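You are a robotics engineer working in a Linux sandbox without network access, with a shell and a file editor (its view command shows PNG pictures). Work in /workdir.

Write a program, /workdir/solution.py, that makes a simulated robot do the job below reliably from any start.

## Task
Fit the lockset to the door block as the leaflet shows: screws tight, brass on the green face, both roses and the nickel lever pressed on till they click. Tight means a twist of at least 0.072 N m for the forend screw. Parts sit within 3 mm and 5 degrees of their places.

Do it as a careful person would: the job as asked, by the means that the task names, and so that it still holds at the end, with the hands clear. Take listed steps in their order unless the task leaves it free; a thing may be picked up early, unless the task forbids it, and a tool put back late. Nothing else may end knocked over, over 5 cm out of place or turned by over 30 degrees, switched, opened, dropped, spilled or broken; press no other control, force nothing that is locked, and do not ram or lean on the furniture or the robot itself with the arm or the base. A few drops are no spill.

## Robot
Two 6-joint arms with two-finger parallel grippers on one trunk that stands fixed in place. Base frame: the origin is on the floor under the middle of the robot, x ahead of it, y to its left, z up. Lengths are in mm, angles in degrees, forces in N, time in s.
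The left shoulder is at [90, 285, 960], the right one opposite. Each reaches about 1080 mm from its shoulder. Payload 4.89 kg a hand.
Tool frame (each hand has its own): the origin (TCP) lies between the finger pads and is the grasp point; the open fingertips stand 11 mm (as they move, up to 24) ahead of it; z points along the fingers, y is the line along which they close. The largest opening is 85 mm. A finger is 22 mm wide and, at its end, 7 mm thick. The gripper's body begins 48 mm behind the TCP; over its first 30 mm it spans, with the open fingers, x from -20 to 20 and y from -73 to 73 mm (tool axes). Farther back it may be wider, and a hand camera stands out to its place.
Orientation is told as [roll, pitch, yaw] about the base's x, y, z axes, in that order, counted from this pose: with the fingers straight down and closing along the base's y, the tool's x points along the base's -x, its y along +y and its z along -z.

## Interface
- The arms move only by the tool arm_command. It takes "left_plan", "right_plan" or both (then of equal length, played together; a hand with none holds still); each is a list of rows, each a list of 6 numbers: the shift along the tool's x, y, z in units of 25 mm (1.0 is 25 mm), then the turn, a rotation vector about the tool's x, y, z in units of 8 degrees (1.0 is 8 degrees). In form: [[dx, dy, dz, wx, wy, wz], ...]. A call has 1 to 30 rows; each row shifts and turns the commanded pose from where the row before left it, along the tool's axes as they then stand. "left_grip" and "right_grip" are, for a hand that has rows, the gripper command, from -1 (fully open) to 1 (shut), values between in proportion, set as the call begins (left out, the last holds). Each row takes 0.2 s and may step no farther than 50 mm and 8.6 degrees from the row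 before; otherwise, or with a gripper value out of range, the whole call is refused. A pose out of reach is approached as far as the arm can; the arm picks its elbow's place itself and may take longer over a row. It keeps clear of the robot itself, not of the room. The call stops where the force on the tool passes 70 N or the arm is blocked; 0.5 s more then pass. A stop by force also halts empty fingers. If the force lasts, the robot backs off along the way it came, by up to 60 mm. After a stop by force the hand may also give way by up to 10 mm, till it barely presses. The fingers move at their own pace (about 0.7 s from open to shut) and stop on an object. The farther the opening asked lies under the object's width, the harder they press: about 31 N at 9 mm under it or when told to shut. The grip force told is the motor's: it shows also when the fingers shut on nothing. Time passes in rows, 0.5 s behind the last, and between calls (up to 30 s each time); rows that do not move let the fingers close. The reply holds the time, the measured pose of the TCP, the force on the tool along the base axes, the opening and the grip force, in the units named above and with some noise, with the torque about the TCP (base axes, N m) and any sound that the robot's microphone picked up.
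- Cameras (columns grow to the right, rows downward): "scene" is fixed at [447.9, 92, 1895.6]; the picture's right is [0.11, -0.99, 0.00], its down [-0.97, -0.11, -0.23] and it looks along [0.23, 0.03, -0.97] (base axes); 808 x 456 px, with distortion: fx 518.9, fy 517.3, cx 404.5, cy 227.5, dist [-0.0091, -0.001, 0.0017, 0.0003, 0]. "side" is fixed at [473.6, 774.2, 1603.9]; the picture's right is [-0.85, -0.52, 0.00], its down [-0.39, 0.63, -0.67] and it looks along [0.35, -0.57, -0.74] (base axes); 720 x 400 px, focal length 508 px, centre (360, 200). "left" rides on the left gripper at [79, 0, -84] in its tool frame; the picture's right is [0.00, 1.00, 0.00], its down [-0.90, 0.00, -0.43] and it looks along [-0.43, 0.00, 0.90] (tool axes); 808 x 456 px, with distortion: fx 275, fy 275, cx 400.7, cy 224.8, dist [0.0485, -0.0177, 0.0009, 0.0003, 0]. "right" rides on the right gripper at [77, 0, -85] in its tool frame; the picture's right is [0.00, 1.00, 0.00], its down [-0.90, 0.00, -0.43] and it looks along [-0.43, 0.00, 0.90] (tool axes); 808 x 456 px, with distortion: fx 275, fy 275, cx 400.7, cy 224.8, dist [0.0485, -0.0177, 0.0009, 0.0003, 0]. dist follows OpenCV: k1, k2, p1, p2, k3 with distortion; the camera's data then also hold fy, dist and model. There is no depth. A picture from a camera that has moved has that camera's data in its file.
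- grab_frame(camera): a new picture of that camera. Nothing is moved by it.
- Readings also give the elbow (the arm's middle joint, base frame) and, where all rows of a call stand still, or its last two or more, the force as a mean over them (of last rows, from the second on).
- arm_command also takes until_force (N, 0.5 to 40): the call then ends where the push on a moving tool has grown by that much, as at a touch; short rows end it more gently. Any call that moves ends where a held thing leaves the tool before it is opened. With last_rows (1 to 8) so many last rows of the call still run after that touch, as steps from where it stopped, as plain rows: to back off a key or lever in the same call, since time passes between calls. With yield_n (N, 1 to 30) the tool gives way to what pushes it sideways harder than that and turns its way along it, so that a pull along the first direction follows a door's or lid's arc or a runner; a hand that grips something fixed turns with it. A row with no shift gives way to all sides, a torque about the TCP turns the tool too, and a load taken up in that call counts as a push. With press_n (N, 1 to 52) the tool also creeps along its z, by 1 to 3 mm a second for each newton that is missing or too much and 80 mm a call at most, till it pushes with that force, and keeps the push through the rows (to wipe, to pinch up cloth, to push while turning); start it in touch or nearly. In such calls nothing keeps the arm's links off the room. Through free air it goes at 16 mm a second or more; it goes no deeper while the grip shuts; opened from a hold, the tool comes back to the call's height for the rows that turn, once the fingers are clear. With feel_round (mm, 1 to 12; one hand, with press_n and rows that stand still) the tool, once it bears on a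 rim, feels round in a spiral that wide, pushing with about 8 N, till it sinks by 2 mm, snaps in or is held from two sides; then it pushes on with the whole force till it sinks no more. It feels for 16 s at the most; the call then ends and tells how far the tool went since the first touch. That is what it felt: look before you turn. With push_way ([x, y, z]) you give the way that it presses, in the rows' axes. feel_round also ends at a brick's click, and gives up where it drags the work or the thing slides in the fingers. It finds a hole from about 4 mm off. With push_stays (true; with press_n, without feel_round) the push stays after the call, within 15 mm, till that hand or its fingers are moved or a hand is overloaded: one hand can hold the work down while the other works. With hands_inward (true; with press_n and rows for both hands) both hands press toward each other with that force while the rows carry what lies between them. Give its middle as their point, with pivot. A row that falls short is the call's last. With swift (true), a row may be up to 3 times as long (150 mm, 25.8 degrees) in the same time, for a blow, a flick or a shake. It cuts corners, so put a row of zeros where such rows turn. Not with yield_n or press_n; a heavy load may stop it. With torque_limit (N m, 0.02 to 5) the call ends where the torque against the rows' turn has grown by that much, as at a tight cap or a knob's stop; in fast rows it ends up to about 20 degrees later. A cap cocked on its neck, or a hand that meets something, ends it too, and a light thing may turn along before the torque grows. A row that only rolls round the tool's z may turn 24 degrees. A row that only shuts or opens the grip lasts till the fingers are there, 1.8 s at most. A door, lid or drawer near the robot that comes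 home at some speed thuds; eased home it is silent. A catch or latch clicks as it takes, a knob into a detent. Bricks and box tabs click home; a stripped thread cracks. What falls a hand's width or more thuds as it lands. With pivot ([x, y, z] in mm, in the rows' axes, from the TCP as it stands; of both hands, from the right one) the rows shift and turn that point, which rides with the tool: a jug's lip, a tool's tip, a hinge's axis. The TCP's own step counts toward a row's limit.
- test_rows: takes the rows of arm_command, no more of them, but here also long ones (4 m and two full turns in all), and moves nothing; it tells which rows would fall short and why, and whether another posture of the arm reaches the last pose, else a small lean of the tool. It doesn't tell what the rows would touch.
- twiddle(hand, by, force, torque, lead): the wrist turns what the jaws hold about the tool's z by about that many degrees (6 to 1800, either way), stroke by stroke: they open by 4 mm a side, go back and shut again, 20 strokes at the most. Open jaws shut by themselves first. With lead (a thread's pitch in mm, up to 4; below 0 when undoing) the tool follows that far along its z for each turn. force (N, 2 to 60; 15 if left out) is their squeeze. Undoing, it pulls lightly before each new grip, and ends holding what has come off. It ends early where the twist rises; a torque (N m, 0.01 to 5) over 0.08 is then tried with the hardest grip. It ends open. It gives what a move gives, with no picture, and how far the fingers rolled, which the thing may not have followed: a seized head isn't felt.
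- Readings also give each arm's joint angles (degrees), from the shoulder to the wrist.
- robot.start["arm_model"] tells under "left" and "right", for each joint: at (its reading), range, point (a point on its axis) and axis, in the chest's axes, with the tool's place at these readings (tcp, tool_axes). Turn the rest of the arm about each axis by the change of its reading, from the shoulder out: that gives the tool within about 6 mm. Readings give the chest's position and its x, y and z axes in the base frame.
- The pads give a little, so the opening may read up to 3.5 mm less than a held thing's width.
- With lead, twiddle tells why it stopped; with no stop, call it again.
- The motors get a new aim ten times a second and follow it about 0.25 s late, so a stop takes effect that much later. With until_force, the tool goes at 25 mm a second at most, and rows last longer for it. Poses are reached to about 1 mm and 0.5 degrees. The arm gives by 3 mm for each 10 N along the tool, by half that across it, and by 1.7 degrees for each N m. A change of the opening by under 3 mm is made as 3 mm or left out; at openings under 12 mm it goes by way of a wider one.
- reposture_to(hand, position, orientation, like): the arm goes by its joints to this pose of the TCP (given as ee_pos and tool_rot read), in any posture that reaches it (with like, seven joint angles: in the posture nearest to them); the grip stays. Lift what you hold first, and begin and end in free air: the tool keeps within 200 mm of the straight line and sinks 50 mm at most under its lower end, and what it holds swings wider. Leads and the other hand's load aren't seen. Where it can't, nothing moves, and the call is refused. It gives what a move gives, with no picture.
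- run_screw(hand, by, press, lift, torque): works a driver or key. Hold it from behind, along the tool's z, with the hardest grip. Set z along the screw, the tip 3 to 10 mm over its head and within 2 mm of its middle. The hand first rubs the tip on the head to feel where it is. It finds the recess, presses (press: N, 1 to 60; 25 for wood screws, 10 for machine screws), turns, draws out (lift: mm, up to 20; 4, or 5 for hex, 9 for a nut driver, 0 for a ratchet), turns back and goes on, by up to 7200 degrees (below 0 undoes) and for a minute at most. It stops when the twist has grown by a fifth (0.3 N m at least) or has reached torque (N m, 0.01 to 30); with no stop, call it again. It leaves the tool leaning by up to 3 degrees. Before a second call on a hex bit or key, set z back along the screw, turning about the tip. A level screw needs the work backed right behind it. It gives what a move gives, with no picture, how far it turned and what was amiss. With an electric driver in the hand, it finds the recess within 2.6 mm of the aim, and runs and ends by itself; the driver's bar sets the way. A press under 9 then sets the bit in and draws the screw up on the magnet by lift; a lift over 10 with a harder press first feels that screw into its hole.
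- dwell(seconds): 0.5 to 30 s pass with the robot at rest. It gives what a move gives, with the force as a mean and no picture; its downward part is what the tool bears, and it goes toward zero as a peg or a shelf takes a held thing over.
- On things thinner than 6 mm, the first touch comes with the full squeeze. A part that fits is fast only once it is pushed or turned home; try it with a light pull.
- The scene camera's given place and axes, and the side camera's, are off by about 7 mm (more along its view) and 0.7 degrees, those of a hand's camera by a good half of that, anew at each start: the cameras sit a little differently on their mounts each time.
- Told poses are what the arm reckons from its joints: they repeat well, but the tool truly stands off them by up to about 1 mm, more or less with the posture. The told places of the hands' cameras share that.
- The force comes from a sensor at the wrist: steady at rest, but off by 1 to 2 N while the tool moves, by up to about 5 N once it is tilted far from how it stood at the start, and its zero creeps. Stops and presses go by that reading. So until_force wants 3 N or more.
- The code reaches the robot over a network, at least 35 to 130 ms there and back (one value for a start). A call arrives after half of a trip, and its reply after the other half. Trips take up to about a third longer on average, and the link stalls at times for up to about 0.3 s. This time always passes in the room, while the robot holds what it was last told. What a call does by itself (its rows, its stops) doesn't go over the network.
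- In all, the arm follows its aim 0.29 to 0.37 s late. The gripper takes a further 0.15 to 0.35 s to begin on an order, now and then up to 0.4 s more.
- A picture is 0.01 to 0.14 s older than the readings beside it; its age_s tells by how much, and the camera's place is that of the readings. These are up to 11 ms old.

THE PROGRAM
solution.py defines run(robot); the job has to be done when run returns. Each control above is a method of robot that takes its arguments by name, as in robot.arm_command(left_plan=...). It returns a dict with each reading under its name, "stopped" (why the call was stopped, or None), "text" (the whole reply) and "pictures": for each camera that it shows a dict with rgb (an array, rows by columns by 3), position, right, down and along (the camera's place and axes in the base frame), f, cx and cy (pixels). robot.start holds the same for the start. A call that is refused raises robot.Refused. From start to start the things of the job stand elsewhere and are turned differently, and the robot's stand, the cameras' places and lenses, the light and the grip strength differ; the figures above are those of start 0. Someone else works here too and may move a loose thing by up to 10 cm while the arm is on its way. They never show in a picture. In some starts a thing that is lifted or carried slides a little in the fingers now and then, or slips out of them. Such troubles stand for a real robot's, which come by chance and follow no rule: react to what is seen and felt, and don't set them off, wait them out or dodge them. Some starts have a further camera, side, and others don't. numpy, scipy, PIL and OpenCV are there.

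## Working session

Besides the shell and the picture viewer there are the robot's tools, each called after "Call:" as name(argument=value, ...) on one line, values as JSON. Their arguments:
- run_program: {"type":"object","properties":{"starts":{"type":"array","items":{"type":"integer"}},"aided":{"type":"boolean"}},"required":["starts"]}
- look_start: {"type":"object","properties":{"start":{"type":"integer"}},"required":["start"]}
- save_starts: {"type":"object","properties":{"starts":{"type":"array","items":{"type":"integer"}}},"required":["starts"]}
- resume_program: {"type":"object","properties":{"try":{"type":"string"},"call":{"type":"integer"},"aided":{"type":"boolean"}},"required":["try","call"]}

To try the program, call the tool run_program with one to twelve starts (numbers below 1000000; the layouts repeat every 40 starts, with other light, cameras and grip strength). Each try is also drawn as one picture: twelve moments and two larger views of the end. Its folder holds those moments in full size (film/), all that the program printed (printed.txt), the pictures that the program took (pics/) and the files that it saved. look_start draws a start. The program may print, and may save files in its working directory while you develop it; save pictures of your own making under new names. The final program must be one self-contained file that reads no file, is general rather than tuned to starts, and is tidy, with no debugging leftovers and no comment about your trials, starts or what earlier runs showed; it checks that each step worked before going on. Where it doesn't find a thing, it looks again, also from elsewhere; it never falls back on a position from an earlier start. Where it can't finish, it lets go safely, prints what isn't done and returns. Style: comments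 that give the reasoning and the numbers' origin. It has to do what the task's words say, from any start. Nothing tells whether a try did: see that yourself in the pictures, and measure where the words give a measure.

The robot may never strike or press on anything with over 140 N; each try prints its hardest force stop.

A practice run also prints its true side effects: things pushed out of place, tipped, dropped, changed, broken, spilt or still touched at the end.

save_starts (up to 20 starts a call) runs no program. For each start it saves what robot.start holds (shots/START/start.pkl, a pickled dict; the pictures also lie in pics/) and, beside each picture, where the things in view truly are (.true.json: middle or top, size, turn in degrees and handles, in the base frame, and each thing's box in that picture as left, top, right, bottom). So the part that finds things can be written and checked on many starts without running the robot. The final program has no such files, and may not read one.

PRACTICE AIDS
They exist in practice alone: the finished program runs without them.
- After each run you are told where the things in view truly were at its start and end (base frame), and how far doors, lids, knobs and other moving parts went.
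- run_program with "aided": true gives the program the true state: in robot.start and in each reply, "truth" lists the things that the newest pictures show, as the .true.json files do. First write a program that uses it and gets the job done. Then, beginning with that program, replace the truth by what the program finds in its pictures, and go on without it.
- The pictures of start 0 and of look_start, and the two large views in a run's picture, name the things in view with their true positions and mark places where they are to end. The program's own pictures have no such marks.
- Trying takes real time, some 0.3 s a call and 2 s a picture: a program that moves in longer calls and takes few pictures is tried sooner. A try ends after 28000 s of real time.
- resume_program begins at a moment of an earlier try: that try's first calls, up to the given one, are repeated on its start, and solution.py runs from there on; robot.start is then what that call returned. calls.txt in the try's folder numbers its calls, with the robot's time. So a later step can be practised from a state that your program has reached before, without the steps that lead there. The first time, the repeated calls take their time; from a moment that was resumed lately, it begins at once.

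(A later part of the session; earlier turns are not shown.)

```bash
cd /workdir; cat src/p5_plan.py
```

```text
# ---------------------------------------------------------------------------
# Choosing hands and grasps.  A pose's "ease" is the smaller of the degrees left
# to a joint's end and a like figure for the gap to the nearest obstacle.
# ---------------------------------------------------------------------------

EASY = 22.0       # more ease than this is no better
NO_WAY = -99.0
BACK = 40.0       # how far behind a grasp the straight approach begins
AHEAD = 10.0      # how far before its stroke a part is brought to the door
OVER_TABLE = box((-130, 300), (-560, 560), (-DOOR_HEIGHT, 170))   # in the door's axes
PARKED = {hand: frame((430, side * 520, 1090), -Z, -X) for hand, side in zip(HANDS, (1, -1))}


def yawed(degrees):
    return Rotation.from_rotvec(np.outer(degrees, Z), degrees=True)


def gaps(shape, poses, solids):
    """How far a shape keeps from these solids at each of these poses."""
    balls = shape.balls[::1 + len(shape.balls) // 60]
    return (Solids(solids).distance(carry(poses, balls[:, :3])) - balls[:, 3]).min(-1)


class Cell(Arms):
    """The arms among the things on the table."""

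    def __init__(self, robot):
        super().__init__(robot)
        self.parts, self.furniture = make_parts(), make_furniture()
        self.door = None
        self.backing = None       # the hand that is pressing on something, and must stay
        self.unknown = 275.0      # how high the things stand that have not been found yet
        self.trails = {hand: self.joints(hand)[None] for hand in HANDS}   # the postures that each arm has come through
        self.rng = np.random.default_rng(1)

    def call(self, control, **arguments):
        """Any call may show that a hand has lost what it held: its fingers have then closed further."""
        reply = super().call(control, **arguments)
        told = "left the tool" in str(reply["stopped"])
        for hand in HANDS:
            part = self.held(hand)
            if part and self.opening(hand) < (part.grasp.width - 4 if told else 1.5):
                part.lose(self.where(part))
                raise Trouble(f"the {part.name} has slipped out of the {hand} hand")
        return reply

    def held(self, hand):
        return next((part for part in self.parts + self.furniture if part.hand == hand), None)

    def busy(self, hand):
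        return hand == self.backing or self.held(hand) is not None

    def where(self, part):
        return self.tool(part.hand) @ inv(part.grasp.pose) if part.hand else part.pose

    def things(self, but=None):
        """The solids of the door and of all that is known to be on the table or in a hand."""
        solids = [] if but is DOOR else DOOR.at(self.door @ shift(0, 0, -1))  # the forend lies sunk in it
        for part in self.parts + self.furniture:
            if part is not but and self.where(part) is not None and not (but is DOOR and part.fitted):
                solids += part.shape.at(self.where(part))
        return solids

    def solids(self, but=None, nor=None):
        """Everything that stands still.  What is not fast to the door counts 1.5 mm larger all round."""
        solids = list(FIXED)
        if self.unknown:
            solids.append(box((450, 1600), (-1200, 1200), (TABLE, TABLE + self.unknown)))
        if self.door is not None:
            solids += DOOR.at(self.door) + [s.at(self.door) for s in WALL]
        for part in self.parts + self.furniture:
            if part is not nor and part.pose is not None:
                solids += [s.grown(0 if part.fitted else 1.5) for s in part.shape.at(part.pose) if part is not but]
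                solids += DRIVERS.at(part.pose) * (part.shape is TOOL_BLOCK)
        return solids

    def riding(self, hand, opening=None):
        """The balls of a hand and of what it holds, in the tool's axes."""
        balls, part = hand_balls(self.opening(hand) if opening is None else opening), self.held(hand)
        if part:
            own = part.shape.balls
            balls = np.r_[balls, np.c_[carry(inv(part.grasp.pose), own[:, :3]), own[:, 3]]]
        return balls

    def bulk(self, hand):
        """The balls of a whole arm as it stands, in the base frame."""
        centres, radii = arm_balls(hand, self.joints(hand), self.riding(hand))
        return np.c_[centres[0], radii]

    def move(self, hand, tool, opening=None, yielding=False):
        """Take a hand to a pose by a free way; the other one yields if it can and must."""
        goal, other = joints_for(hand, tool), OTHER[hand]
        if leeway(goal) < -2:
            raise NoWay(f"a pose is out of the {hand} arm's reach")
        balls = self.riding(hand)
        if opening is not None:
            balls = np.r_[balls, hand_balls(opening)[:FINGER_BALLS + 12]]
        while True:
            space = Space(hand, balls, self.solids(), self.bulk(other))
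            # A part is carried low, and well inside the table's edge, wherever there is such a way.
            limits = [OVER_TABLE.at(self.door), None] if self.held(hand) else [None]
            paths = (space.route(self.joints(hand), goal, self.trails[hand], self.rng, over)
                     for over in limits if space.clearance(goal)[0] > -7)
            path = next((path for path in paths if path is not None), None)
            if path is not None:
                break
            if yielding or self.busy(other) or self.parked(other):
                raise NoWay(f"there is no free way for the {hand} hand")
            self.move(other, PARKED[other], yielding=True)
        self.trails[hand] = np.r_[self.trails[hand][-12:], path[1:]]
        stopped = self.follow(hand, path, opening)
        if stopped:
            kind = NoWay if stopped == "out of reach" else Trouble
            raise kind(f"the {hand} hand was stopped on its way: {stopped}")

    def parked(self, hand):
        return apart(self.tool(hand), PARKED[hand])[0] < 30

    def park(self, hand):
        """Take a hand out of the way, if it is free to go."""
        if not self.parked(hand) and not self.busy(hand):
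            self.move(hand, PARKED[hand])

    def ease(self, hand, ways, opening, solids, other=None):
        """The ease of each of many ways; a way is a row of tool poses that are passed in turn."""
        joints = joints_for(hand, ways)
        ease = np.minimum(leeway(joints).min(1), EASY)
        ease[np.nan_to_num(np.abs(np.diff(joints, axis=1))).max((1, 2), initial=0) > 40] = NO_WAY
        space = Space(hand, hand_balls(opening), solids, other) if ease.max() > 0 else None
        for k in range(ways.shape[1]):
            left = np.flatnonzero(ease > 0)
            if len(left):
                gap = space.clearance(joints[left, k], grasping=True)
                ease[left] = np.minimum(ease[left], 6 + 2 * gap)
        return np.where(ease > 0, ease, NO_WAY)

    def pick_ease(self, hand, grasp, poses, solids):
        """The ease of taking a part in this grasp from each of these poses."""
        tools = poses @ grasp.pose
        ways = np.stack([tools @ shift(0, 0, -BACK), tools @ shift(0, 0, -BACK / 2), tools,
                         shift(0, 0, grasp.lift) @ tools], 1)
        return self.ease(hand, ways, grasp.opening, solids)

    def homes(self, part):
        """The poses at which a part is equally at home; a screw may go in turned any way, as a rose may."""
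        return self.door @ part.home @ (ROSE if part.shape is SCREW else part.shape).twins

    def fit_ease(self, hand, part, grasp, solids):
        """The ease of putting a held part home, for each of its twin poses there."""
        homes = self.homes(part)
        tools = [homes @ shift(0, 0, out) @ grasp.pose for out in np.linspace(part.stroke + AHEAD, part.short + 3, 3)]
        ways = np.stack(tools + [tools[-1] @ shift(0, 0, -BACK)], 1)
        return self.ease(hand, ways, grasp.opening, solids)

    def meeting(self, part, hands, grasps, solids):
        """The best pose at which a part may pass from a giver to a taker, with its ease.

        It is sought low over the table and well inside its edge, in case the part should fall.
        """
        places = np.random.default_rng(1).uniform((-150, -450, -120), (150, 450, 170), (4000, 3))
        poses = self.door @ poses_at(places, Rotation.random(len(places), random_state=1)) @ shift(-part.shape.middle)
        risk = 0.03 * (places[:, 2] + 120) + 0.06 * np.maximum(-70 - places[:, 0], 0)
        ways = [np.stack([poses @ g.pose, poses @ g.pose @ shift(0, 0, -BACK)], 1) for g in grasps]
        ease = np.minimum(np.min([leeway(joints_for(hand, way)).min(1) for hand, way in zip(hands, ways)], 0), EASY)
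        best = [k for k in np.argsort(risk - ease)[:100] if ease[k] > 0]
        if not best:
            return NO_WAY, None
        ease = np.min([self.ease(hand, way[best], g.opening, solids) for hand, way, g in zip(hands, ways, grasps)], 0)
        ease[gaps(part.shape, poses[best], solids) < 30] = NO_WAY
        for k, its_ease in sorted(zip(best, ease), key=lambda pair: risk[pair[0]] - pair[1])[:8]:
            bulks = [arm_balls(hand, joints_for(hand, way[k]), hand_balls(g.opening))
                     for hand, way, g in zip(hands, ways, grasps)]
            links = len(LINK_RADII)
            between = min((cdist(a[0][0, :links], b[0][back]) - a[1][:links, None] - b[1]).min()
                          for a, b in (bulks, bulks[::-1]) for back in (0, 1))
            if its_ease > 0 and between > 8:
                return its_ease - risk[k] / 2, poses[k]
        return NO_WAY, None

    @staticmethod
    @functools.cache
    def agree(a, b):
        """Whether two hands can hold a part in these grasps at once, and come and go."""
        for me, it in ((a, b), (b, a)):
            still, moving = hand_balls(it.width), hand_balls(me.opening)
            for back in (0, BACK / 2, BACK):
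                between = cdist(carry(me.pose @ shift(0, 0, -back), moving[:, :3]), carry(it.pose, still[:, :3]))
                if (between - moving[:, 3:] - still[:, 3]).min() < 3:
                    return False
        return True

    def picks(self, part, grasps, pose, solids):
        """For each hand and grasp that can take a part lying at pose: the ease, and the best twin of that pose."""
        picks, poses = {}, pose @ part.shape.twins
        for hand, grasp in itertools.product(HANDS, grasps):
            ease = self.pick_ease(hand, grasp, poses, solids)
            if ease.max() > 0:
                picks[hand, grasp] = ease.max(), poses[ease.argmax()]
        return picks

    def chain(self, part, pose=None):
        """The best row of (hand, grasp, pose) steps that ends in a grasp fit to put the part home.

        The first step takes it from where it lies, or would lie at pose, or else tells how
        it is held; each further one is a handover.  Returns the chain's worth, and the chain.
        """
        solids, grasps = self.solids(but=part), list(part.grasps)
        if part.hand and pose is None:
            first = {(part.hand, part.grasp): (EASY, self.where(part))}
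            grasps.append(part.grasp)
        else:
            first = self.picks(part, grasps, part.pose if pose is None else pose, solids)
        last = {(hand, grasp): self.fit_ease(hand, part, grasp, solids).max()
                for hand in part.fitters for grasp in grasps if grasp.fits}
        last = {step: ease for step, ease in last.items() if ease > 0}

        # Each handover is a chance to drop the part, and costs about half of all the ease there is.
        chains = [((a,), min(first[a][0], last[a])) for a in first if a in last]
        if max([ease for _, ease in chains], default=0) < EASY / 2 and part.shape is not SCREW:
            for a, c in itertools.product(first, last):
                ease = min(first[a][0], last[c])
                if c[1] is part.grasp:
                    continue
                if a[0] != c[0]:
                    chains += [((a, c), ease)] * self.agree(a[1], c[1])
                else:
                    chains += [((a, (OTHER[a[0]], b), c), ease) for b in part.grasps
                               if self.agree(a[1], b) and self.agree(b, c[1])]

        def worth(steps, ease):
            return ease - 10 * (len(steps) - 1) - sum(grasp.cost for _, grasp in steps)

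        best, met = (-math.inf, None), {}
        for steps, ease in sorted(chains, key=lambda chain: -worth(*chain)):
            if worth(steps, ease) <= best[0] + 2 or (len(met) > 25 and best[1]) or len(met) > 150:
                break
            poses = [first[steps[0]][1]]
            for a, b in zip(steps, steps[1:]):
                if ease > 0 and (a, b) not in met:
                    met[a, b] = self.meeting(part, (a[0], b[0]), (a[1], b[1]), solids)
                if ease > 0:
                    ease = min(ease, met[a, b][0])
                    poses.append(met[a, b][1])
            if ease > 0 and worth(steps, ease) > best[0]:
                best = worth(steps, ease), [(*step, pose) for step, pose in zip(steps, poses)]
        return best

    def places(self, part):
        """Free poses on the table at which a held part can be laid down, the easiest first."""
        count, solids = 1500, self.solids(but=part)
        spots = self.rng.uniform((-130, -420, -DOOR_HEIGHT), (150, 420, -DOOR_HEIGHT), (count, 3))
        poses = (self.door @ poses_at(spots, yawed(self.rng.uniform(0, 360, count)))
                 @ self.rng.choice(part.rests, count) @ self.rng.choice(part.shape.twins, count))
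        room = gaps(part.shape, poses, self.things(but=part))
        poses, room = poses[room > 30], room[room > 30]
        # It may hang askew, so that the fingers meet the table first; it is then let go a little above it.
        for above in (6, 12, 20):
            ease = self.pick_ease(part.hand, part.grasp, shift(0, 0, above) @ poses, solids)
            if ease.max() > 0:
                break
        return [poses[k] for k in np.argsort(-ease - np.minimum(room, 100) / 10) if ease[k] > 0]

    def presses(self, part, hand):
        """The easiest way for a hand to press a fitted part toward the door with its fingertips.

        Returns the ease, the tool's pose as it touches, and the fingers' opening.
        """
        if part.shape is ROSE:
            height, opening, rolls = ROSE_HEIGHT, 22, np.arange(0, 360, 15)   # on both sides of the hole
        elif part.shape is LOCK:
            height, opening, rolls = 0, 0, (0, 180)                           # between the bolts
        else:
            height, opening = 27 if part.shape is CYLINDER else 55.4, 0       # on the knob, or across the handle
            rolls = 0, 20, 40, 140, 160, 180, 200, 220, 320, 340
        grasps = [pinch((0, 0, height), turn(Z, roll)[:3, 1], -Z, tilt, 0, opening)
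                  for roll in rolls for tilt in (-70, -58, -45, -30, -15, 0, 15, 30, 45, 58, 70)]
        touches = self.door @ part.home @ np.array([grasp.pose for grasp in grasps])
        ways = np.stack([shift(part.pose[:3, 2] * out) @ touches for out in (2, 20, 38)], 1)
        other = self.bulk(OTHER[hand]) if self.busy(OTHER[hand]) else None
        ease = self.ease(hand, ways, opening, self.solids(but=part), other)
        best = (ease - [2 * grasp.cost for grasp in grasps]).argmax()
        return ease[best], touches[best], opening

    def shove(self, part, goals, cost):
        """The best way to slide a thing over the table to one of these poses: hand, tool pose and goal."""
        solids, things = self.solids(but=part), self.things(but=part)
        # It need not keep farther from the others than it is now.
        least = min(gaps(part.shape, part.pose[None], things)[0] - 1.5, 6)
        free = [k for k in np.argsort(cost)[:600]
                if gaps(part.shape, line(part.pose, goals[k], 5), things).min() > least]
        free = free[:15] + free[15::1 + len(free) // 50]
        best = -math.inf, None
        for hand, grasp, twin in itertools.product(HANDS, part.grasps, part.shape.twins) if free else ():
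            ease = self.pick_ease(hand, grasp, (part.pose @ twin)[None], solids)[0]
            if ease > 0:
                ease = np.minimum(ease, self.pick_ease(hand, grasp, goals[free] @ twin, solids))
                worth = np.where(ease > 0, np.minimum(ease, 14) - grasp.cost - cost[free], -np.inf)
                if worth.max() > best[0]:
                    best = worth.max(), (hand, grasp, twin, goals[free[worth.argmax()]])
        if best[1] is None:
            raise NoWay(f"the {part.name} cannot be slid")
        return best[1]

    def room_for(self, part, block):
        """Poses to which a block could be slid so that a hand gets at a part, and how far off each is."""
        picks = self.picks(part, part.grasps + part.nips, part.pose, self.solids(but=part, nor=block))
        own = Solids(block.shape.solids + DRIVERS.solids * (block.shape is TOOL_BLOCK))
        goals, cost = self.near(block.pose, 120, 800)
        free = np.zeros(len(goals), bool)
        for hand, grasp in sorted(picks, key=lambda pick: pick[1].cost - min(picks[pick][0], 14))[:30]:
            tools = picks[hand, grasp][1] @ grasp.pose @ np.array([np.eye(4), shift(0, 0, -BACK)])
            centres, radii = arm_balls(hand, joints_for(hand, tools), hand_balls(grasp.opening))
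            free |= (own.distance(carry(inv(goals), np.concatenate(centres))) > np.tile(radii, 2) + 6).all(1)
        return goals[free], cost[free]

    def sweep(self, part):
        """The solids that a part passes through on its way home."""
        return [s for out in np.arange(0, part.stroke + AHEAD + 8, 8)
                for s in part.shape.at(self.door @ part.home @ shift(0, 0, out))]

    def near(self, pose, most, count):
        """Many poses on the table round this one, and how far off each is: a degree counts as a millimetre."""
        steps = yawed(self.rng.uniform(0, 360, count)).apply(np.outer(self.rng.uniform(0, most, count), X))
        yaws = self.rng.uniform(-20, 20, count) * self.rng.uniform(0, 1, count)
        poses = shift(pose[:3, 3]) @ poses_at(steps, yawed(yaws)) @ shift(-pose[:3, 3]) @ pose
        return poses, np.linalg.norm(steps, axis=1) + np.abs(yaws)
```

```bash
cd /workdir; grep -h "heard" runs/07*/log.txt runs/06[89]*/log.txt | grep -o "heard: [a-z ,;]*" | sort | uniq -c; grep -l "heard: pop" runs/*/log.txt; grep -B3 -A3 "heard: pop" runs/0[67]*/log.txt | cut -c1-220 | tail -40
```

```text
      1 heard: pop
      1 heard: pop 
    112 heard: snap
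     37 heard: snap 
runs/078_start102/log.txt
runs/078_start104/log.txt
runs/078_start102/log.txt- 856   1835   settle [-0.2 -0.2 -0.1 -0.1 -0.2 -0. ] None
runs/078_start102/log.txt- 857   1836    * r [799.8 -70.6 849.2] F [-6.8, 2.3, -2.3] T -0.47 op 18.7 stopped in row 5 (right hand): TOUCH
runs/078_start102/log.txt- 857   1836   push nickel lever [799.6  -1.1 844.5] 8 = 19.3
runs/078_start102/log.txt: 858   1856   * r [797.  -54.7 850.6] F [1.7, -1.0, -3.0] T -0.64 op 18.7 the right tool went since the first touch: [-3.0, 2.1, 1.1] | heard: pop
runs/078_start102/log.txt- 859   1858    * r [797.2 -54.5 850.7] F [-3.1, 0.6, -2.7] T -0.5 op 18.7 stopped in row 3 (right hand): TOUCH
runs/078_start102/log.txt- 859   1858   push nickel lever [799.6  -1.1 844.5] 8 = 3.4
runs/078_start102/log.txt- 860   1859    * r [797.5 -53.2 850.1] F [-3.0, 0.6, -2.9] T -0.43 op 18.7 heard: snap | stopped in row 4 (right hand): TOUCH
--
runs/078_start104/log.txt- 781   1718  > take slotted block left G(w60 z[0.0, 0.0, -1.0] f1) [840.7 269.9 720.2]
runs/078_start104/log.txt- 783   1722   refit slotted block c79 [pic74l] Fit([841.5 269.3 719.9] 0.97 n158) E[ 0.4 -0.9 -0.1]
runs/078_start104/log.txt- 786   1728   grip left 0 = 60.0
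runs/078_start104/log.txt: 788   1731  * l [770.4 268.2 760.4] F [2.9, 0.0, -0.8] T 0.16 op 60.0 heard: pop | stopped in row 5 (left hand): TOUCH
runs/078_start104/log.txt- 788   1731  > put slotted block [825.3 267.9 718. ]
runs/078_start104/log.txt- 789   1732   * l [770.9 268.3 759.8] F [1.4, 0.1, 0.6] T 0.04 op 60.0 heard: snap | stopped in row 3 (left hand): TOUCH
runs/078_start104/log.txt- 790   1734   grip left 72 = 72.5
```

```bash
cd /workdir; k=102; n=$(grep -n "fit_part nickel lever" runs/078_start$k/log.txt | head -1 | cut -d: -f1); tail -n +$n runs/078_start$k/log.txt | grep -v -E ' (cand|reg |> clear_way|> aim)' | sed -E 's/ +/ /g' | cut -c1-200 | tail -32; cat runs/078_start$k/printed.txt | tail -3; grep -h "went since" runs/07*/log.txt | sed -E 's/.*touch: //' | cut -c1-60 | tr '\n' ';'
```

```text
 833 1780 > hand_over nickel lever right G(w19 z[0.77, 0.0, -0.64] f1) [ 713.4 -135.7 815.8]
 835 1785 gauge c87 [pic77l] 0.65 n258 step [-0.2 -0.7 0.1 -0.7 -0.2 0.1] rel [ 29.4 -86.3 132.6 -86.6 30. 95.6] E[-0.5 -0.4 2.3]
 835 1785 chain 7.4 lr
 835 1785 > hand_over nickel lever right G(w19 z[0.5, 0.0, -0.87] f1) [696.8 -99.5 829.4]
 837 1790 gauge c88 [pic78l] 0.78 n244 step [ 0.7 -0.1 0.9 0. 0. 0.1] rel [ 15.1 -103.2 98.9 9. -42.4 69.3] E[-0.1 -0.7 2.3]
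 840 1795 gauge c89 [pic79l pic80r] 0.70 n331 step [ 0.8 -0.2 0. 1.2 -0. 0.4] rel [ 15.4 -102.6 99.3 9.9 -41.7 70.1] E[ 0.4 -1.2 1.7]
 843 1800 grip right 0 = 18.7
 844 1802 grip left 30.7 = 31.3
 845 1803 chain 18.0 r
 845 1803 > insert nickel lever
 849 1815 gauge c92 [pic81l pic82r] 0.67 n183 step [-1.5 -1.1 -1.7 -0.2 2.1 -0.6] rel [-1.4 -0.4 37.4 0. 1.8 -0.4] E[ 0.3 -2.6 -0.6]
 851 1823 > press_on brass lever left 40.0
 853 1831 * l [802.8 144.2 845.7] F [-4.4, 1.9, 2.1] T 0.54 op 0.0 stopped in row 9 (left hand): TOUCH
 854 1833 * l [804.1 143.5 846.5] F [-8.9, 39.7, 2.8] T 0.28 op 0.0 
 855 1833 twist 0.7 0.69 n154 [[799.0, 46.0, 797.0]]
 856 1835 settle [-0.2 -0.2 -0.1 -0.1 -0.2 -0. ] None
 857 1836 * r [799.8 -70.6 849.2] F [-6.8, 2.3, -2.3] T -0.47 op 18.7 stopped in row 5 (right hand): TOUCH
 857 1836 push nickel lever [799.6 -1.1 844.5] 8 = 19.3
 858 1856 * r [797. -54.7 850.6] F [1.7, -1.0, -3.0] T -0.64 op 18.7 the right tool went since the first touch: [-3.0, 2.1, 1.1] | heard: pop
 859 1858 * r [797.2 -54.5 850.7] F [-3.1, 0.6, -2.7] T -0.5 op 18.7 stopped in row 3 (right hand): TOUCH
 859 1858 push nickel lever [799.6 -1.1 844.5] 8 = 3.4
 860 1859 * r [797.5 -53.2 850.1] F [-3.0, 0.6, -2.9] T -0.43 op 18.7 heard: snap | stopped in row 4 (right hand): TOUCH
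 860 1859 push nickel lever [799.6 -1.1 844.5] 24.0 = 2.1
 861 1860 grip right 34.7 = 34.9
 862 1862 > fasten nickel lever
 864 1864 > inspect nickel lever
 869 1880 inspect c96 1.1 0.71 n285 E[0. 0.2 0.8] [[800.0, -32.0, 798.0]]
 873 1894 refit slotted block c97 [pic86l] Fit([892.1 164.7 720.7] 0.98 n106) E[-0.9 -1.1 0.7]
 873 1894 > fit_part thumbturn cylinder
 873 1894 > fasten thumbturn cylinder
 873 1894 > inspect thumbturn cylinder
 877 1903 inspect c100 0.6 0.65 n256 E[ 0.2 -1.4 2.3] [[743.0, 17.0, 842.0]]
Trouble: the thumbturn cylinder has slipped out of the right hand.
LEFT [] time 1908.7 calls 878 pics 89 cpu 67
OFF [] grip 38.5
[-0.6, 17.4, 0.2] | stops so far: 1, the hardest at 70 N | s;[-1.0, -0.5, -0.2] | stopped in row 4 (left hand): it sank a;[-1.9, -80.4, -1.6];[-1.3, 18.4, 1.5] | stopped in row 4 (right hand): it sank a;[-1.2, 0.0, -0.6];[-2.0, 1.2, 0.1];[-1.2, 17.8, 1.6] | stopped in row 4 (right hand): it sank a;[-0.5, -0.3, -3.3] | stopped in row 4 (left hand): it sank a;[-2.1, 4.3, 0.3] | stopped in row 4 (right hand): it sank an;[-1.3, 17.8, 0.6] | stopped in row 4 (right hand): it sank a;[-0.7, 0.0, -0.1] | stopped in row 4 (left hand): it sank an;[0.9, 1.4, 0.3];[-0.8, -0.1, -0.5];[-1.7, 2.5, 0.6];[-1.0, 0.7, -0.3];[-0.3, 0.9, 0.0] | stopped in row 4 (left hand): it sank and;[-0.9, 0.9, 0.0];[-1.5, 0.0, -3.8] | stopped in row 4 (left hand): it sank an;[0.6, -0.1, -75.7] | stopped in row 4 (left hand): it sank a;[0.7, 1.9, 1.4];[0.6, -0.9, -0.2];[0.0, 1.3, -0.5];[0.0, -0.5, -0.3];[0.8, -26.4, 3.6] | stopped in row 4 (left hand): it sank an;[-1.3, -44.9, -1.6] | stopped in row 4 (left hand): it sank ;[-1.1, 20.6, 5.6] | stopped in row 4 (right hand): it sank a;[-3.0, 2.1, 1.1] | heard: pop;[0.1, -0.3, -3.1] | stopped in row 4 (left hand): it sank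 an;[-1.4, 17.8, 1.0] | stopped in row 4 (right hand): it sank a;[-1.7, 0.9, 0.2];[1.0, -1.5, 2.1];[1.5, -1.2, 2.3];[0.0, -1.3, 0.3];[-2.5, 0.7, -0.8];[-1.4, 2.6, -0.7];
```

```bash
cd /workdir; cat src/p6_eyes.py; cat src/p2_parts.py
```

```text
# ---------------------------------------------------------------------------
# Looking about.
# ---------------------------------------------------------------------------

def camera_turns():
    """Many ways to hold a camera that looks level or downward along its z."""
    turns = np.tile(np.eye(4), (4000, 1, 1))
    turns[:, :3, :3] = Rotation.random(len(turns), random_state=2).as_matrix()
    return turns[turns[:, 2, 2] < 0.1]


# The share of a shape's lines that lie on edges: from which a find is taken as it is, from
# which it is taken after a close look, and from which a thing known to be there is measured.
SURE, LIKELY, FAINTLY = 0.72, 0.5, 0.35
CAMERA_TURNS = camera_turns()
# The spots where a loose part may lie within the arms' reach, in the door's axes.
TABLE_SPOTS = np.array([(x, y, 5 - DOOR_HEIGHT) for x in range(-185, 260, 30) for y in range(-555, 560, 30)], float)
# What a fallen one may lie on: the table, the clamp's foot, the two blocks or the door; and where its middle may be.
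LEDGES = (0, 11, 18, 43.6, DOOR_HEIGHT)
FALL_SPOTS = np.array([(x, y, ledge + 5 - DOOR_HEIGHT) for x in range(-194, 300, 8) for y in range(-600, 600, 8)
                       for ledge in LEDGES], float)


def levelled(part, pose, others):
    """A free fit is off by some degrees.  Within 11 of a way to rest on something level, it is made to rest so."""
    if part.shape is SCREW:   # it looks alike however it is rolled, but its grasps come from above
        pose = frame(pose[:3, 3], pose[:3, 2], Z)
    middle = carry(pose, part.shape.middle)
    for rest, twin, ledge in itertools.product(part.rests, part.shape.twins, LEDGES):
        up = pose[:3, :3] @ (rest @ twin)[2, :3]
        drop = middle[2] - TABLE - ledge - carry(rest, part.shape.middle)[2]
        if up[2] > 0.98 and abs(drop) < 3.5:
            tip = turn(np.cross(up, Z), math.degrees(math.acos(min(up[2], 1))))
            level = shift(middle - drop * Z) @ tip @ shift(-middle) @ pose
            raised, sunk = gaps(part.shape, np.array([shift(0, 0, 3), shift(0, 0, -3)]) @ level, others)
            if raised > 0 and (sunk < 0 or not ledge):
                return level
    return pose


class Eyes(Cell):
    """The arms as bearers of cameras."""

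    def __init__(self, robot):
        super().__init__(robot)
        self.pictures = []
        self.mounts = {hand: np.eye(4) for hand in HANDS}   # from each camera's told place to its true one
        self.glare = dict.fromkeys(HANDS, 0.0)
        self.lenses = {}                                     # each camera's told place in its tool's axes
        for hand in HANDS:
            shot = robot.start["pictures"].get(hand) or self.call("grab_frame", camera=hand)["pictures"][hand]
            self.lenses[hand] = inv(self.tool(hand)) @ frame(shot["position"], shot["along"], shot["right"])

    def arm(self, hand):
        return arm_solids(hand, self.joints(hand), self.tool(hand), self.opening(hand))

    def snap(self, hand):
        shot = self.call("grab_frame", camera=hand)["pictures"][hand]
        picture = Picture(hand, shot, self.arm("left") + self.arm("right"))
        picture.pose = picture.told @ self.mounts[hand]
        self.glare[hand] += (picture.glare - self.glare[hand]) / 3
        self.pictures = self.pictures[-29:] + [picture]
        return picture

    def look(self, hands, points, distance, way=-Z, unlike=(), across=(), but=None):
        """Take a picture of these points with one of these hands.

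        It is taken from about this far, as nearly along way and at right angles to the ways
        in across as can be, and from another side than the pictures in unlike.  but is the
        part that the points lie on.
        """
        views = []
        for hand in hands:
            other, opening = OTHER[hand], self.opening(hand) if self.held(hand) else 85
            farther = np.repeat([1, 1.3, 1.7], len(CAMERA_TURNS))
            aims = np.tile(CAMERA_TURNS, (3, 1, 1))
            aims[:, :3, 3] = points.mean(0) - aims[:, :3, 2] * distance * farther[:, None]
            cameras = aims @ turn(X, -11)   # the fingers stand in the picture's lower part
            tools = cameras @ inv(self.lenses[hand])
            joints = joints_for(hand, tools)
            worth = (aims[:, :3, 2] @ way - sum((aims[:, :3, 2] @ v) ** 2 for v in across) - 0.5 * np.log(farther)
                     - 0.5 * self.glare[hand] - np.nan_to_num(np.abs(joints - self.joints(hand)) @ JOINT_COST) / 2500)
            for picture in unlike:
                alike = aims[:, :3, 2] @ unit(points.mean(0) - picture.pose[:3, 3])
                worth -= 0.4 * np.exp(8 * (alike - 1)) + 0.06 * cameras[:, :3, 0] @ picture.pose[:3, 0] / len(unlike)
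            order = [k for k in np.argsort(-worth) if leeway(joints[k]) > 8][:400]
            if not order:
                continue
            busy = self.busy(other)
            space = Space(hand, self.riding(hand, opening), self.solids(), self.bulk(other) if busy else None)
            others = self.things(but) + (self.arm(other) if busy else [])
            for k in np.array(order)[space.clearance(joints[order]) > 15][:60]:
                local = carry(inv(cameras[k]), points)
                seen = (np.abs(local[:, :2]) < local[:, 2:] * (1.3, 0.75)).all(1) & ~hidden(
                    points, cameras[k][:3, 3], others + [s.at(tools[k]) for s in hand_solids(opening)])
                views.append((worth[k] + 1.5 * seen.mean(), hand, tools[k], opening))
        for _, hand, tool, opening in sorted(views, key=lambda view: -view[0])[:4]:
            try:
                self.park(OTHER[hand])
                self.move(hand, tool, None if self.held(hand) else opening)
            except NoWay:
                if np.any(np.greater(apart(self.tool(hand), tool), (20, 10))):   # a view need not be reached exactly
                    continue
            return self.snap(hand)
        raise NoWay("no camera can be brought to a place with a view")

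    def explore(self, pictures, tried, near=None):
        """Look at the spot of the table that these pictures show worst, and that is not among tried.

        Spots near the given place come first, or else those near the door.
        """
        spots, others = carry(self.door, TABLE_SPOTS), self.things()
        far = np.abs(TABLE_SPOTS[:, 1]) / 2000 if near is None else np.linalg.norm((spots - near)[:, :2], axis=1) / 500
        shown = np.where(Solids(others).distance(spots) < 12, np.inf, far)
        for picture in pictures:
            eye = picture.pose[:3, 3]
            seen = picture.project(spots)[1] & ~hidden(spots, eye, others + picture.robot_solids)
            shown += seen * sharpness(eye[2] - TABLE, ((spots - eye) ** 2).sum(1)) * (1 - 0.8 * picture.glare)
        for spot in tried:
            shown += 0.7 * (np.linalg.norm(spots - spot, axis=1) < 120)
        tried.append(spots[shown.argmin()])
        around = (np.linalg.norm(spots - tried[-1], axis=1) < 130) & (shown < shown.min() + 0.4)
        pictures.append(self.look(HANDS, spots[around], 400))

    def find_door(self):
        """Look down on the table from high up, and from further places until the door is seen."""
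        for count, (hand, y) in enumerate((("left", 200), ("right", -80), ("left", 480), ("right", -350),
                                           ("left", -50), ("right", 200))):
            self.move(hand, frame((620, y, 1140), -Z, -X) @ turn(Y, -12), 85)
            self.snap(hand)
            if count:
                overhead = Overhead(self.pictures, shift(420, -600, TABLE), (800, 1400), [])
                fits = [fit(DOOR, pose @ turn(Z, half), [picture], (8, 8, 5, 0.7, 0.7, 3))
                        for pose in overhead.search(DOOR, shift(0, 0, DOOR_HEIGHT), 3) for half in (0, 180)
                        for picture in best_views(DOOR, pose, self.pictures, [], 2)]
                best = max(fits, key=lambda seen: seen.share * min(seen.count, 300))
                if best.share > 0.7 and best.count > 250:
                    return frame((*best.pose[:2, 3], TABLE + DOOR_HEIGHT), Z, best.pose[:3, 0])
        raise Trouble("the door block is not to be seen")

    def survey(self):
        """Find the door, calibrate the cameras on it, and take pictures of all the table."""
        self.door = self.find_door()
        points = carry(self.door, [(x, y, z) for x in (-125, 0, 125) for y in (-25, 25) for z in (2, -110)])
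        for hand in HANDS:
            taken = []
            for distance in (300, 380, 300, 380):
                taken.append(self.look([hand], points, distance, unlike=taken))
        for _ in range(2):
            self.door, self.mounts = calibrate(self.pictures, self.door)
        pictures, tried = list(self.pictures), []
        for _ in range(6):
            self.explore(pictures, tried)
        self.take_stock(pictures, tried)
        self.unknown = 0

    def take_stock(self, pictures, tried):
        """Find all things whose places are not known, taking more pictures while one is missing.

        The large ones come first, so that their edges are not taken for those of small ones.
        """
        for part in self.furniture + sorted(self.parts, key=lambda part: -part.shape.radius):
            doubtful = []
            for more, least in ((0, SURE), (2, SURE - 0.08), (3, LIKELY + 0.05), (3, LIKELY), (2, LIKELY - 0.08)):
                if self.where(part) is None:
                    for _ in range(more):
                        self.explore(pictures, tried, part.lost_at)
                    self.seek(part, pictures, doubtful)
                    best = max(doubtful, key=part.credit, default=None)
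                    enough = min(least, LIKELY) if part.lost_at is None else least
                    if part.pose is None and best and part.credit(best) > enough:
                        part.pose = best.pose
            if part.shape is TOOL_BLOCK and all(tall.pose is not None for tall in self.furniture[:2]):
                self.unknown = min(self.unknown, 110)   # the lock in its block is the tallest of the rest

    def seek(self, part, pictures, doubtful):
        """Seek a thing in these pictures, and look closer at what may be it.  What stays in doubt joins doubtful."""
        lock, block = self.parts[0], self.furniture[2]
        patch, yaws = (self.door @ TABLE_CORNER, TABLE_SIZE), (0, 360)
        if part.shape is LEAFLET:
            patch, yaws = (self.door @ LEAFLET_PATCH[0], LEAFLET_PATCH[1]), (-35, 35)
        if part in (lock, block) and self.where(lock) is None:
            for seen in candidates(LOADED_BLOCK, block.rests, pictures, self.things(but=block), patch)[:1]:
                if seen.share > SURE:
                    block.pose, lock.pose = seen.pose, seen.pose @ LOCK_IN_BLOCK
                    return
        others, fallen = self.things(), part in self.parts and part.lost_at is not None
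        found = candidates(part.shape, part.rests, pictures, others, patch, part.brass, yaws)[:3]
        if fallen:
            strays, spots = self.strays(part, pictures), carry(self.door, FALL_SPOTS)
            gap = Solids(strays.others).distance(spots)
            spots = spots[(gap > 1) & (np.minimum(gap, spots[:, 2] - TABLE) < 5 + 0.3 * part.shape.radius)]
            odds = np.exp(-np.linalg.norm((spots - part.lost_at)[:, :2], axis=1) / 1000)
            found += self.leaning(part, strays, [strays.search(part.shape, spot)
                                                 for spot in strays.heaps(spots, odds, 0.7 * part.shape.radius, 8)])
        looks = 0
        for seen in sorted(found, key=part.credit, reverse=True):
            if looks == 3 or any(part.same(seen.pose, other.pose) and other.share > seen.share - 0.1
                                 for other in doubtful):
                continue
            if part in self.parts and (fallen or seen.share < SURE):
                close, looks = [], looks + 1
                for _ in range(2):
                    with contextlib.suppress(NoWay):
                        close.append(self.look_at(part, seen.pose, close))
                pictures += close
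                seen = self.remeasure(part, seen.pose, close)
            if part.credit(seen) > SURE:
                part.pose = seen.pose
                return
            doubtful.append(seen)

    def strays(self, part, pictures):
        """The edges in these pictures that nothing but this part accounts for."""
        plain, busy = [(DOOR, self.door)], [FLOOR.at(self.door)]
        for other in self.parts + self.furniture:
            if other is not part and self.where(other) is not None:
                if other in self.furniture[2:] or (other.fitted and other.shape is LOCK):
                    plain.append((other.shape, other.pose))
                else:
                    busy += other.shape.at(self.where(other))
        return Strays(pictures, plain, busy)

    @staticmethod
    def leaning(part, strays, fits):
        """Those of these free fits that can be of a fallen part.  With the freedom to lean, any fit gains some 0.04."""
        return [seen._replace(pose=levelled(part, seen.pose, strays.others), share=seen.share - 0.04) for seen in fits
                if seen.share > FAINTLY and gaps(part.shape, seen.pose[None], strays.others)[0] > -4
                and of_colour(part.brass, part.shape, seen.pose, strays.pictures, strays.others)]

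    def remeasure(self, part, pose, pictures):
        """The best fit of a part near this pose in close pictures."""
        if not pictures:
            return Fit(pose, 0.0, 0, None)
        others, middle, reach = self.things(but=part), carry(pose, part.shape.middle), 20 + part.shape.radius
        patch = shift(*middle[:2] - reach, TABLE), (2 * reach, 2 * reach)
        fits = candidates(part.shape, part.rests, pictures, others, patch, part.brass)
        if part.lost_at is None:
            fits.append(fit_lying(part.shape, pose, pictures, others))
        else:
            strays = self.strays(part, pictures)
            fits += self.leaning(part, strays, [strays.search(part.shape, middle),
                                                fit_free(part.shape, pose, pictures, others)])
        return max(fits, key=lambda seen: seen.share, default=Fit(pose, 0.0, 0, None))

    def look_at(self, part, pose, unlike=(), **options):
        points = carry(pose, part.shape.balls[::1 + len(part.shape.balls) // 20, :3])
        return self.look([hand for hand in HANDS if not self.busy(hand)], points, 160 + 1.2 * part.shape.radius,
                         unlike=unlike, but=part, **options)

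    def refit(self, part, pictures):
        """Fit a lying thing anew.  If it is not plainly where it was, someone may have moved it by up to 10 cm."""
        others = self.things(but=part)
        seen = fit_lying(part.shape, part.pose, pictures, others, 3.0)
        if seen.share < SURE:
            reach = 110 + part.shape.radius
            patch = shift(*carry(part.pose, part.shape.middle)[:2] - reach, TABLE), (2 * reach, 2 * reach)
< truncated lines 260-372 >
..., flat marks on them (holes, painted lines), and how many turns about z change nothing."""

    def __init__(self, solids, marks=(), turns=1):
        self.solids, self.marks = solids, list(marks)
        self.twins = np.array([turn(Z, 360 * k / turns) for k in range(turns)])
        self.balls = np.concatenate([s.balls() for s in solids])
        self.middle = np.average([s.pose[:3, 3] for s in solids], 0, [s.size.prod() for s in solids])
        self.radius = np.linalg.norm(self.balls[:, :3] - self.middle, axis=1).max() + 5

    def at(self, pose):
        return [s.at(pose) for s in self.solids]


def mark(middle, out, length, width, rounded=False):
    return Solid(frame(middle, out, X), (length, width, 0), rounded * width / 2)


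DOOR = Shape(
    [box((-120, 120), (-FACE, FACE), (-112, 0)), box((-85, 85), (-FACE, FACE), (-169, -112)),
     box((-110, 110), (-60, 60), (-180, -169)), bar(SPINDLE - (FACE + PLATE) * Y, SPINDLE + (FACE + PLATE) * Y, 43.2),
     box((55.5, 82.5), (-45, 45), (-169, -131.4)), box((-82.5, -55.5), (-45, 45), (-169, -131.4))],
    [mark((0, 0, 0), Z, 160.8, 22.8), mark((0, 0, -3.2), Z, 108.6, 14.2), mark((0, 14.1, 0), Z, 240, 0)]
    + [mark((x, 0, -3.2), Z, 4.3, 4.3, True) for x in SCREW_HOLES]
    + [mark(OVAL + FACE * out, out, 31.2, 18.1, True) for out in (Y, -Y)]
    + [mark(SPINDLE + (FACE + PLATE) * out, out, 13, 13, True) for out in (Y, -Y)])
LOCK = Shape([box((-80, 80), (-11, 11), (-2.6, 0)), box((-54, 54), (-6.5, 6.5), (-78.5, -2.6)),
              box((-44, -12), (-4.7, 4.7), (0, 18)), box((20.2, 39.6), (-5.8, 5.8), (0, 12.5))],
             [mark((x, 0, 0), Z, 5.4, 5.4, True) for x in SCREW_HOLES]
             + [mark(OVAL + 6.5 * out, out, 31.2, 18.1, True) for out in (Y, -Y)]
             + [mark(SPINDLE + 6.5 * out, out, 19, 19, True) for out in (Y, -Y)])
SCREW = Shape([bar((0, 0, -4.5), (0, 0, 0), 8), bar((0, 0, -24), (0, 0, -4.5), 4.5)],
              [mark((0, 0, 0), Z, 5.3, 5.3, True)])
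ROSE = Shape([bar((0, 0, 0), (0, 0, ROSE_HEIGHT), 51.6)],
             [mark((0, 0, ROSE_HEIGHT), Z, 12.1, 12.1, True), mark((0, 0, 0), -Z, 45, 45, True)], turns=24)
CYLINDER = Shape([box((-14.8, 14.8), (-8.3, 8.3), (-46, 0), 8.3), box((-19.3, 19.3), (-12.7, 12.7), (0, 3.5), 12.7),
                  bar((0, 0, 3.5), (0, 0, 11), 10.7), box((-13, 13), (-5, 5), (11, 27))], turns=2)
NICKEL_LEVER = Shape([bar((-8.8, 0, 46), (99.8, 0, 46), 18.7), bar((0, 0, 0), (0, 0, 46), 18)],
                     [mark((0, 0, 0), -Z, 8.6, 8.6)])
BRASS_LEVER = Shape(NICKEL_LEVER.solids + [box((-4, 4), (-4, 4), (-86.3, 0))])

# What else stands on the table, each with its origin on the table top.
LOCK_IN_BLOCK = shift(0, 0, 90.8)
SLOTTED_BLOCK = Shape([box((-75, 75), (-30, 30), (0, 43.6))], turns=2)
LOADED_BLOCK = Shape(SLOTTED_BLOCK.solids + LOCK.at(LOCK_IN_BLOCK), [m.at(LOCK_IN_BLOCK) for m in LOCK.marks])
DRILLED_BLOCK = Shape([box((-75, 75), (-28, 28), (0, 18))], turns=2)
TOOL_BLOCK = Shape([box((-95, 95), (-35, 35), (0, 70)), box((21, 63), (-21, 21), (100, 226), 6),
                    bar((-42, 0, 100), (-42, 0, 196), 30)])
# The two drivers in it spin at a touch, so they get more room; the electric one's way bar stands out at its sides.
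DRIVERS = Shape([bar((42, 0, 70), (42, 0, 230), 62), box((34, 50), (-39, 39), (98, 118)),
                 bar((-42, 0, 70), (-42, 0, 200), 40)])
LEAFLET = Shape([box((0, 300), (-210, 210), (-2, 0)).at(shift(0, 0, 5.5) @ turn(Y, -60)),
                 box((5, 193), (-210, 210), (0, 1))])

# The door's clamp is screwed to the table, so the table and the wall behind it are known with the door.
TABLE_CORNER, TABLE_SIZE = shift(-200, -650, -DOOR_HEIGHT), (560, 1300)  # less the strip by the wall
LEAFLET_PATCH = shift(120, -150, -DOOR_HEIGHT), (385, 790)               # it stands behind the door, facing it
FLOOR = box((-1000, -197), (-1500, 1500), (-182, -180))                  # the speckled floor shows through here
# The strip by the wall is not searched, and is kept clear of, 10 cm high, whatever may lie there.
WALL = [box((520, 700), (-3000, 3000), (-900, 1500)), box((360, 520), (-650, 650), (-DOOR_HEIGHT, -80))]


def resting(shape, axis, degrees):
    """The pose in which a shape, tipped so far, lies on a table at height 0."""
    pose = turn(axis, degrees)
    low = min((s.pose[2, 3] - np.abs(s.pose[2, :3]) @ (s.size / 2 - s.corner * (X + Y))
               - s.corner * np.linalg.norm(s.pose[2, :2])) for s in shape.at(pose))
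    return shift(0, 0, -low) @ pose


SCREW_LYING = resting(SCREW, Y, -83.5)   # on the rim of its head and on its tip


class Grasp:
    """A way to hold a part: the tool's pose in the part's axes, and the part's width there."""

    def __init__(self, pose, width, fits=True, spare=12, cost=0.0, lift=45.0):
        """fits tells whether the part can be put home so; spare is how much wider the fingers open.

        lift is how far it is raised straight up at first: the lock stands 32 mm deep in its block.
        """
        self.pose, self.width, self.opening = pose, width, min(width + spare, 85)
        self.fits, self.cost, self.lift, self.failed = fits, cost, lift, False

    def but(self, pose):
        """This grasp as it has turned out."""
        grasp = copy.copy(self)
        grasp.pose = pose
        return grasp


def pinch(point, closing, approach, tilt, depth, width, cost=0.0, **more):
    """The grasp in which the pads meet a part at point, and reach depth past it along approach.

    Tilted about the closing line, they do so with one corner, and the point lies
    as far inside the pad's end as inside its side.
    """
    sine, cosine = abs(math.sin(math.radians(tilt))), math.cos(math.radians(tilt))
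    inside = min(depth / (sine + cosine), 11) if tilt else 11
    ahead = (depth - inside * sine) / cosine
    return Grasp(frame(point, approach, np.cross(closing, approach)) @ turn(Y, tilt)
                 @ shift(np.sign(tilt) * (11 - inside), 0, ahead - fingertip(width)), width,
                 cost=cost + abs(tilt) / 40, **more)


class Part:
    """A loose thing: its shape, the ways to hold it, its place on the door, and where it is now."""

    def __init__(self, name, shape, brass, rests, grasps=(), home=None, stroke=0.0, short=0.0, nips=()):
        """rests are the ways it can lie, the likeliest first.  nips are further grasps, to get it out of a corner.

        brass tells its colour where that is needed to know it, and is None elsewhere.
        At stroke from its home it is still some 4 mm clear of the hole's rim.  A light
        push leaves it short of home by so much: the rest takes a snap, or the thread.
        """
        self.name, self.shape, self.brass, self.rests = name, shape, brass, rests
        self.home, self.stroke, self.short = home, stroke, short
        own = Solids(shape.solids)

        def leaves_room(grasp):
            return all((own.distance(carry(grasp.pose @ shift(0, 0, -back), balls[:, :3])) > balls[:, 3] - 0.6).all()
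                       for back, balls in [(0, hand_balls(grasp.width + 2))]
                       + [(back, hand_balls(grasp.opening)) for back in (0, 15, 30)])

        self.grasps, self.nips = list(filter(leaves_room, grasps)), list(filter(leaves_room, nips))
        self.pose = None              # where it lies or sits, in the base frame, if that is known
        self.hand = self.grasp = None  # while it is held
        self.lost_at = None           # where it was last known to be, once it is missed
        self.was = None               # where a block stood before it was slid aside
        self.misses = []              # where the fingers found nothing to hold
        self.fitted = False           # it sits in the door, though perhaps not yet home
        self.fast = not short         # it has snapped or been tightened, if it has to
        self.fitters = HANDS

    def same(self, a, b):
        """Whether it would lie at about the same place at these two poses."""
        return np.linalg.norm(carry(a, self.shape.middle) - carry(b, self.shape.middle)) < 0.3 * self.shape.radius + 4

    def credit(self, seen):
        """How far a fit is to be believed: less where the fingers have come up empty before."""
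        return seen.share - 0.08 * sum(self.same(seen.pose, miss) for miss in self.misses)

    def lose(self, pose):
        self.lost_at = carry(pose, self.shape.middle)
        self.pose = self.hand = self.grasp = None
        self.fitted, self.fast = False, not self.short


def lock_grasps():
    grasps = [pinch((-24, 0, 9), side * Y, -Z, tilt, 7.5, 10, spare=10)
              for side in (-1, 1) for tilt in (-35, -20, 0, 20, 35)]
    # Lying flat, it can only be taken across its whole height, between the two bolts.
    grasps += [pinch((4, 0, -39.2), a * Z, b * Y, tilt, 5, 78.5, fits=False)
               for a, b in itertools.product((-1, 1), repeat=2) for tilt in (-40, -20, 0, 20, 40)]
    return grasps


def screw_grasps():
    """Across the head, which lies near the pads' edge so that most of the shank stands free."""
    return [Grasp(frame((0, 0, -2), -X, side * Z) @ turn(Y, side * lean)
                  @ shift(side * aside, 0, depth - fingertip(8.8)), 8.8, spare=8, cost=(side < 0) + abs(lean) / 20)
            for side in (1, -1) for lean, aside, depth in ((-6.5, 6, 3.3), (-14, 3, 1.5), (5, 6, 2.4))]


def screw_nips():
    """Where it lies hemmed in, a leaning hand can nip it from any side and carry it to a better place."""
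    down = SCREW_LYING[:3, :3].T @ -Z
    return [pinch((0, 0, -11), closing, down, tilt, 2.4, 26 * abs(closing[2]) + 8.8 * abs(closing[1]),
                  spare=6, fits=False, cost=3 * abs(closing[2]), lift=14)
            for closing in (turn(down, askew)[:3, 1] for askew in range(0, 360, 4))
            for tilt in (-56, -50, -44, -38, -32, -20, 0, 20, 32, 38, 44, 50, 56)]


def cylinder_grasps():
    tilts = (-70, -55, -40, -25, -12, 0, 12, 25, 40, 55, 70)
    grasps = [pinch((0, 0, 22), X, -Z, tilt, 10, 28.3) for tilt in tilts]
    grasps += [pinch((0, 0, 21), Y, -Z, tilt, 9, 10, cost=2) for tilt in tilts]
    return grasps + [pinch((0, 0, -24), closing, side * approach, tilt, 7, width, fits=False)
                     for closing, approach, width in ((X, Y, 29.6), (Y, X, 16.6))
                     for side in (-1, 1) for tilt in (-40, -20, 0, 20, 40)]


def lever_grasps():
    # Flat on the corner, the pads square the lever up and push right behind its neck.
    grasps = [pinch((0, 0, 40), side * Y, turn(Y, angle)[:3, 0], 0, 14, 18.7, spare=16)
              for side in (-1, 1) for angle in (-18, 0, 20, 40, 60, 80)]
    # By the neck alone, the hand may lean along the door.
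    grasps += [pinch((0, 0, 24), side * turn(Z, angle)[:3, 1], turn(Z, angle)[:3, 0], 0, 10, 18, cost=3)
               for side in (-1, 1) for angle in (-40, -22, 22, 40)]
    for a, b in itertools.product((-1, 1), repeat=2):
        grasps += [pinch((0, 0, 22), a * X, b * Y, tilt, 8, 18, fits=False) for tilt in (-30, 0, 30)]
        grasps += [pinch((along, 0, 46), a * closing, b * approach, tilt, 8, 18.7, fits=False)
                   for along in (40, 65) for closing, approach in ((Z, Y), (Y, Z))
                   for tilt in (-45, -25, 0, 25, 45)]
    return grasps


def nips_round(points, axis, widths, depth):
    """Grasps from all round an axis, at these points on it.  widths are those across the axis, the larger one first."""
    grasps = []
    for point, roll, tilt in itertools.product(points, range(0, 360, 20), (-50, -25, 0, 25, 50)):
        closing, approach = (frame(0 * Z, axis, X + Z) @ turn(Z, roll))[:3, :2].T
        width = widths[1] + (widths[0] - widths[1]) * abs(math.cos(math.radians(roll)))
        grasps += [pinch(point, side * closing, approach, tilt, depth, width, fits=False, spare=10, lift=20)
                   for side in (-1, 1)]
    return grasps


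def lock_nips():
    """By the faces of the case, from below and from its ends."""
    ways = [((x, 0, -66), Z) for x in (-40, 0, 40)]
    ways += [((-42 * end, 0, z), end * X) for end in (-1, 1) for z in (-25, -62)]
    return [pinch(point, side * Y, approach, tilt, 16, 13, fits=False)
            for point, approach in ways for side in (-1, 1) for tilt in (-50, -25, 0, 25, 50)]


def make_parts():
    """The parts, in the order in which the leaflet fits them."""
    def on_face(place, side, height, x):
        return frame(place + side * (FACE + height) * Y, side * Y, x)

    def rose(name, side):
        # The fingertips stay 3.5 mm off the rose's back, or they meet the door before it snaps.
        grasps = [pinch((0, 0, 7), Y, -Z, tilt, 3.5, 51.6) for tilt in (-50, -35, -20, 0, 20, 35, 50)]
        grasps += [pinch((0, 0, 5), X, Z, tilt, 3.5, 51.6, fits=False) for tilt in (-40, -20, 0, 20, 40)]
        nips = [pinch((0, 0, 5), Y, side * X, tilt, 6, 51.6, fits=False)
                for side in (-1, 1) for tilt in (-30, -15, 0, 15, 30)]
        return Part(name, ROSE, side > 0, [resting(ROSE, X, 0), resting(ROSE, X, 180)], grasps,
                    on_face(SPINDLE, side, 0, Z), 11, 2.0, nips)

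    def lever(name, side, shape, stroke, short):
        return Part(name, shape, side > 0, [resting(shape, X, -90), resting(shape, X, 90)], lever_grasps(),
                    on_face(SPINDLE, side, ROSE_HEIGHT, -Z), stroke, short,
                    nips_round([(30, 0, 46), (55, 0, 46), (80, 0, 46)], X, (18.7, 18.7), 6)
                    + nips_round([(0, 0, 18)], Z, (18, 18), 6))

    return [
        Part("mortise lock", LOCK, None, [resting(LOCK, X, tip) for tip in (86.6, -86.6, 0)],
             lock_grasps(), shift(0, 0, -0.5), 83, nips=lock_nips()),
        *[Part(name + " forend screw", SCREW, True, [SCREW_LYING], screw_grasps(), shift(x, 0, 3.5), 23.5, 10.0,
               screw_nips())
          for name, x in zip(("far", "near"), SCREW_HOLES)],
        rose("nickel rose", -1),
        Part("thumbturn cylinder", CYLINDER, None, [resting(CYLINDER, X, 0), resting(CYLINDER, X, 84.5)],
             cylinder_grasps(), on_face(OVAL, -1, 0, X), 50,
             nips=nips_round([(0, 0, -20), (0, 0, -34)], Z, (29.6, 16.6), 6)),
        rose("brass rose", 1),
        lever("brass lever", 1, BRASS_LEVER, 91, 0.0),
        lever("nickel lever", -1, NICKEL_LEVER, 27, 2.4)]


def make_furniture():
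    """What else is on the table, the tallest first."""
    across = [pinch((x, 0, 34), Y, -Z, tilt, 12, 60) for x in (-55, -28, 0, 28, 55) for tilt in (-35, -15, 0, 15, 35)]
    by_an_end = [pinch((x, 0, 58), side * Y, -Z, tilt, 14, 70)
                 for x in (-80, 80) for side in (-1, 1) for tilt in (-70, -55, -40, -25, 25, 40, 55, 70)]
    return [Part("leaflet", LEAFLET, None, [np.eye(4)]), Part("tool block", TOOL_BLOCK, None, [np.eye(4)], by_an_end),
            Part("slotted block", SLOTTED_BLOCK, None, [np.eye(4)], across),
            Part("drilled block", DRILLED_BLOCK, None, [np.eye(4)])]
```

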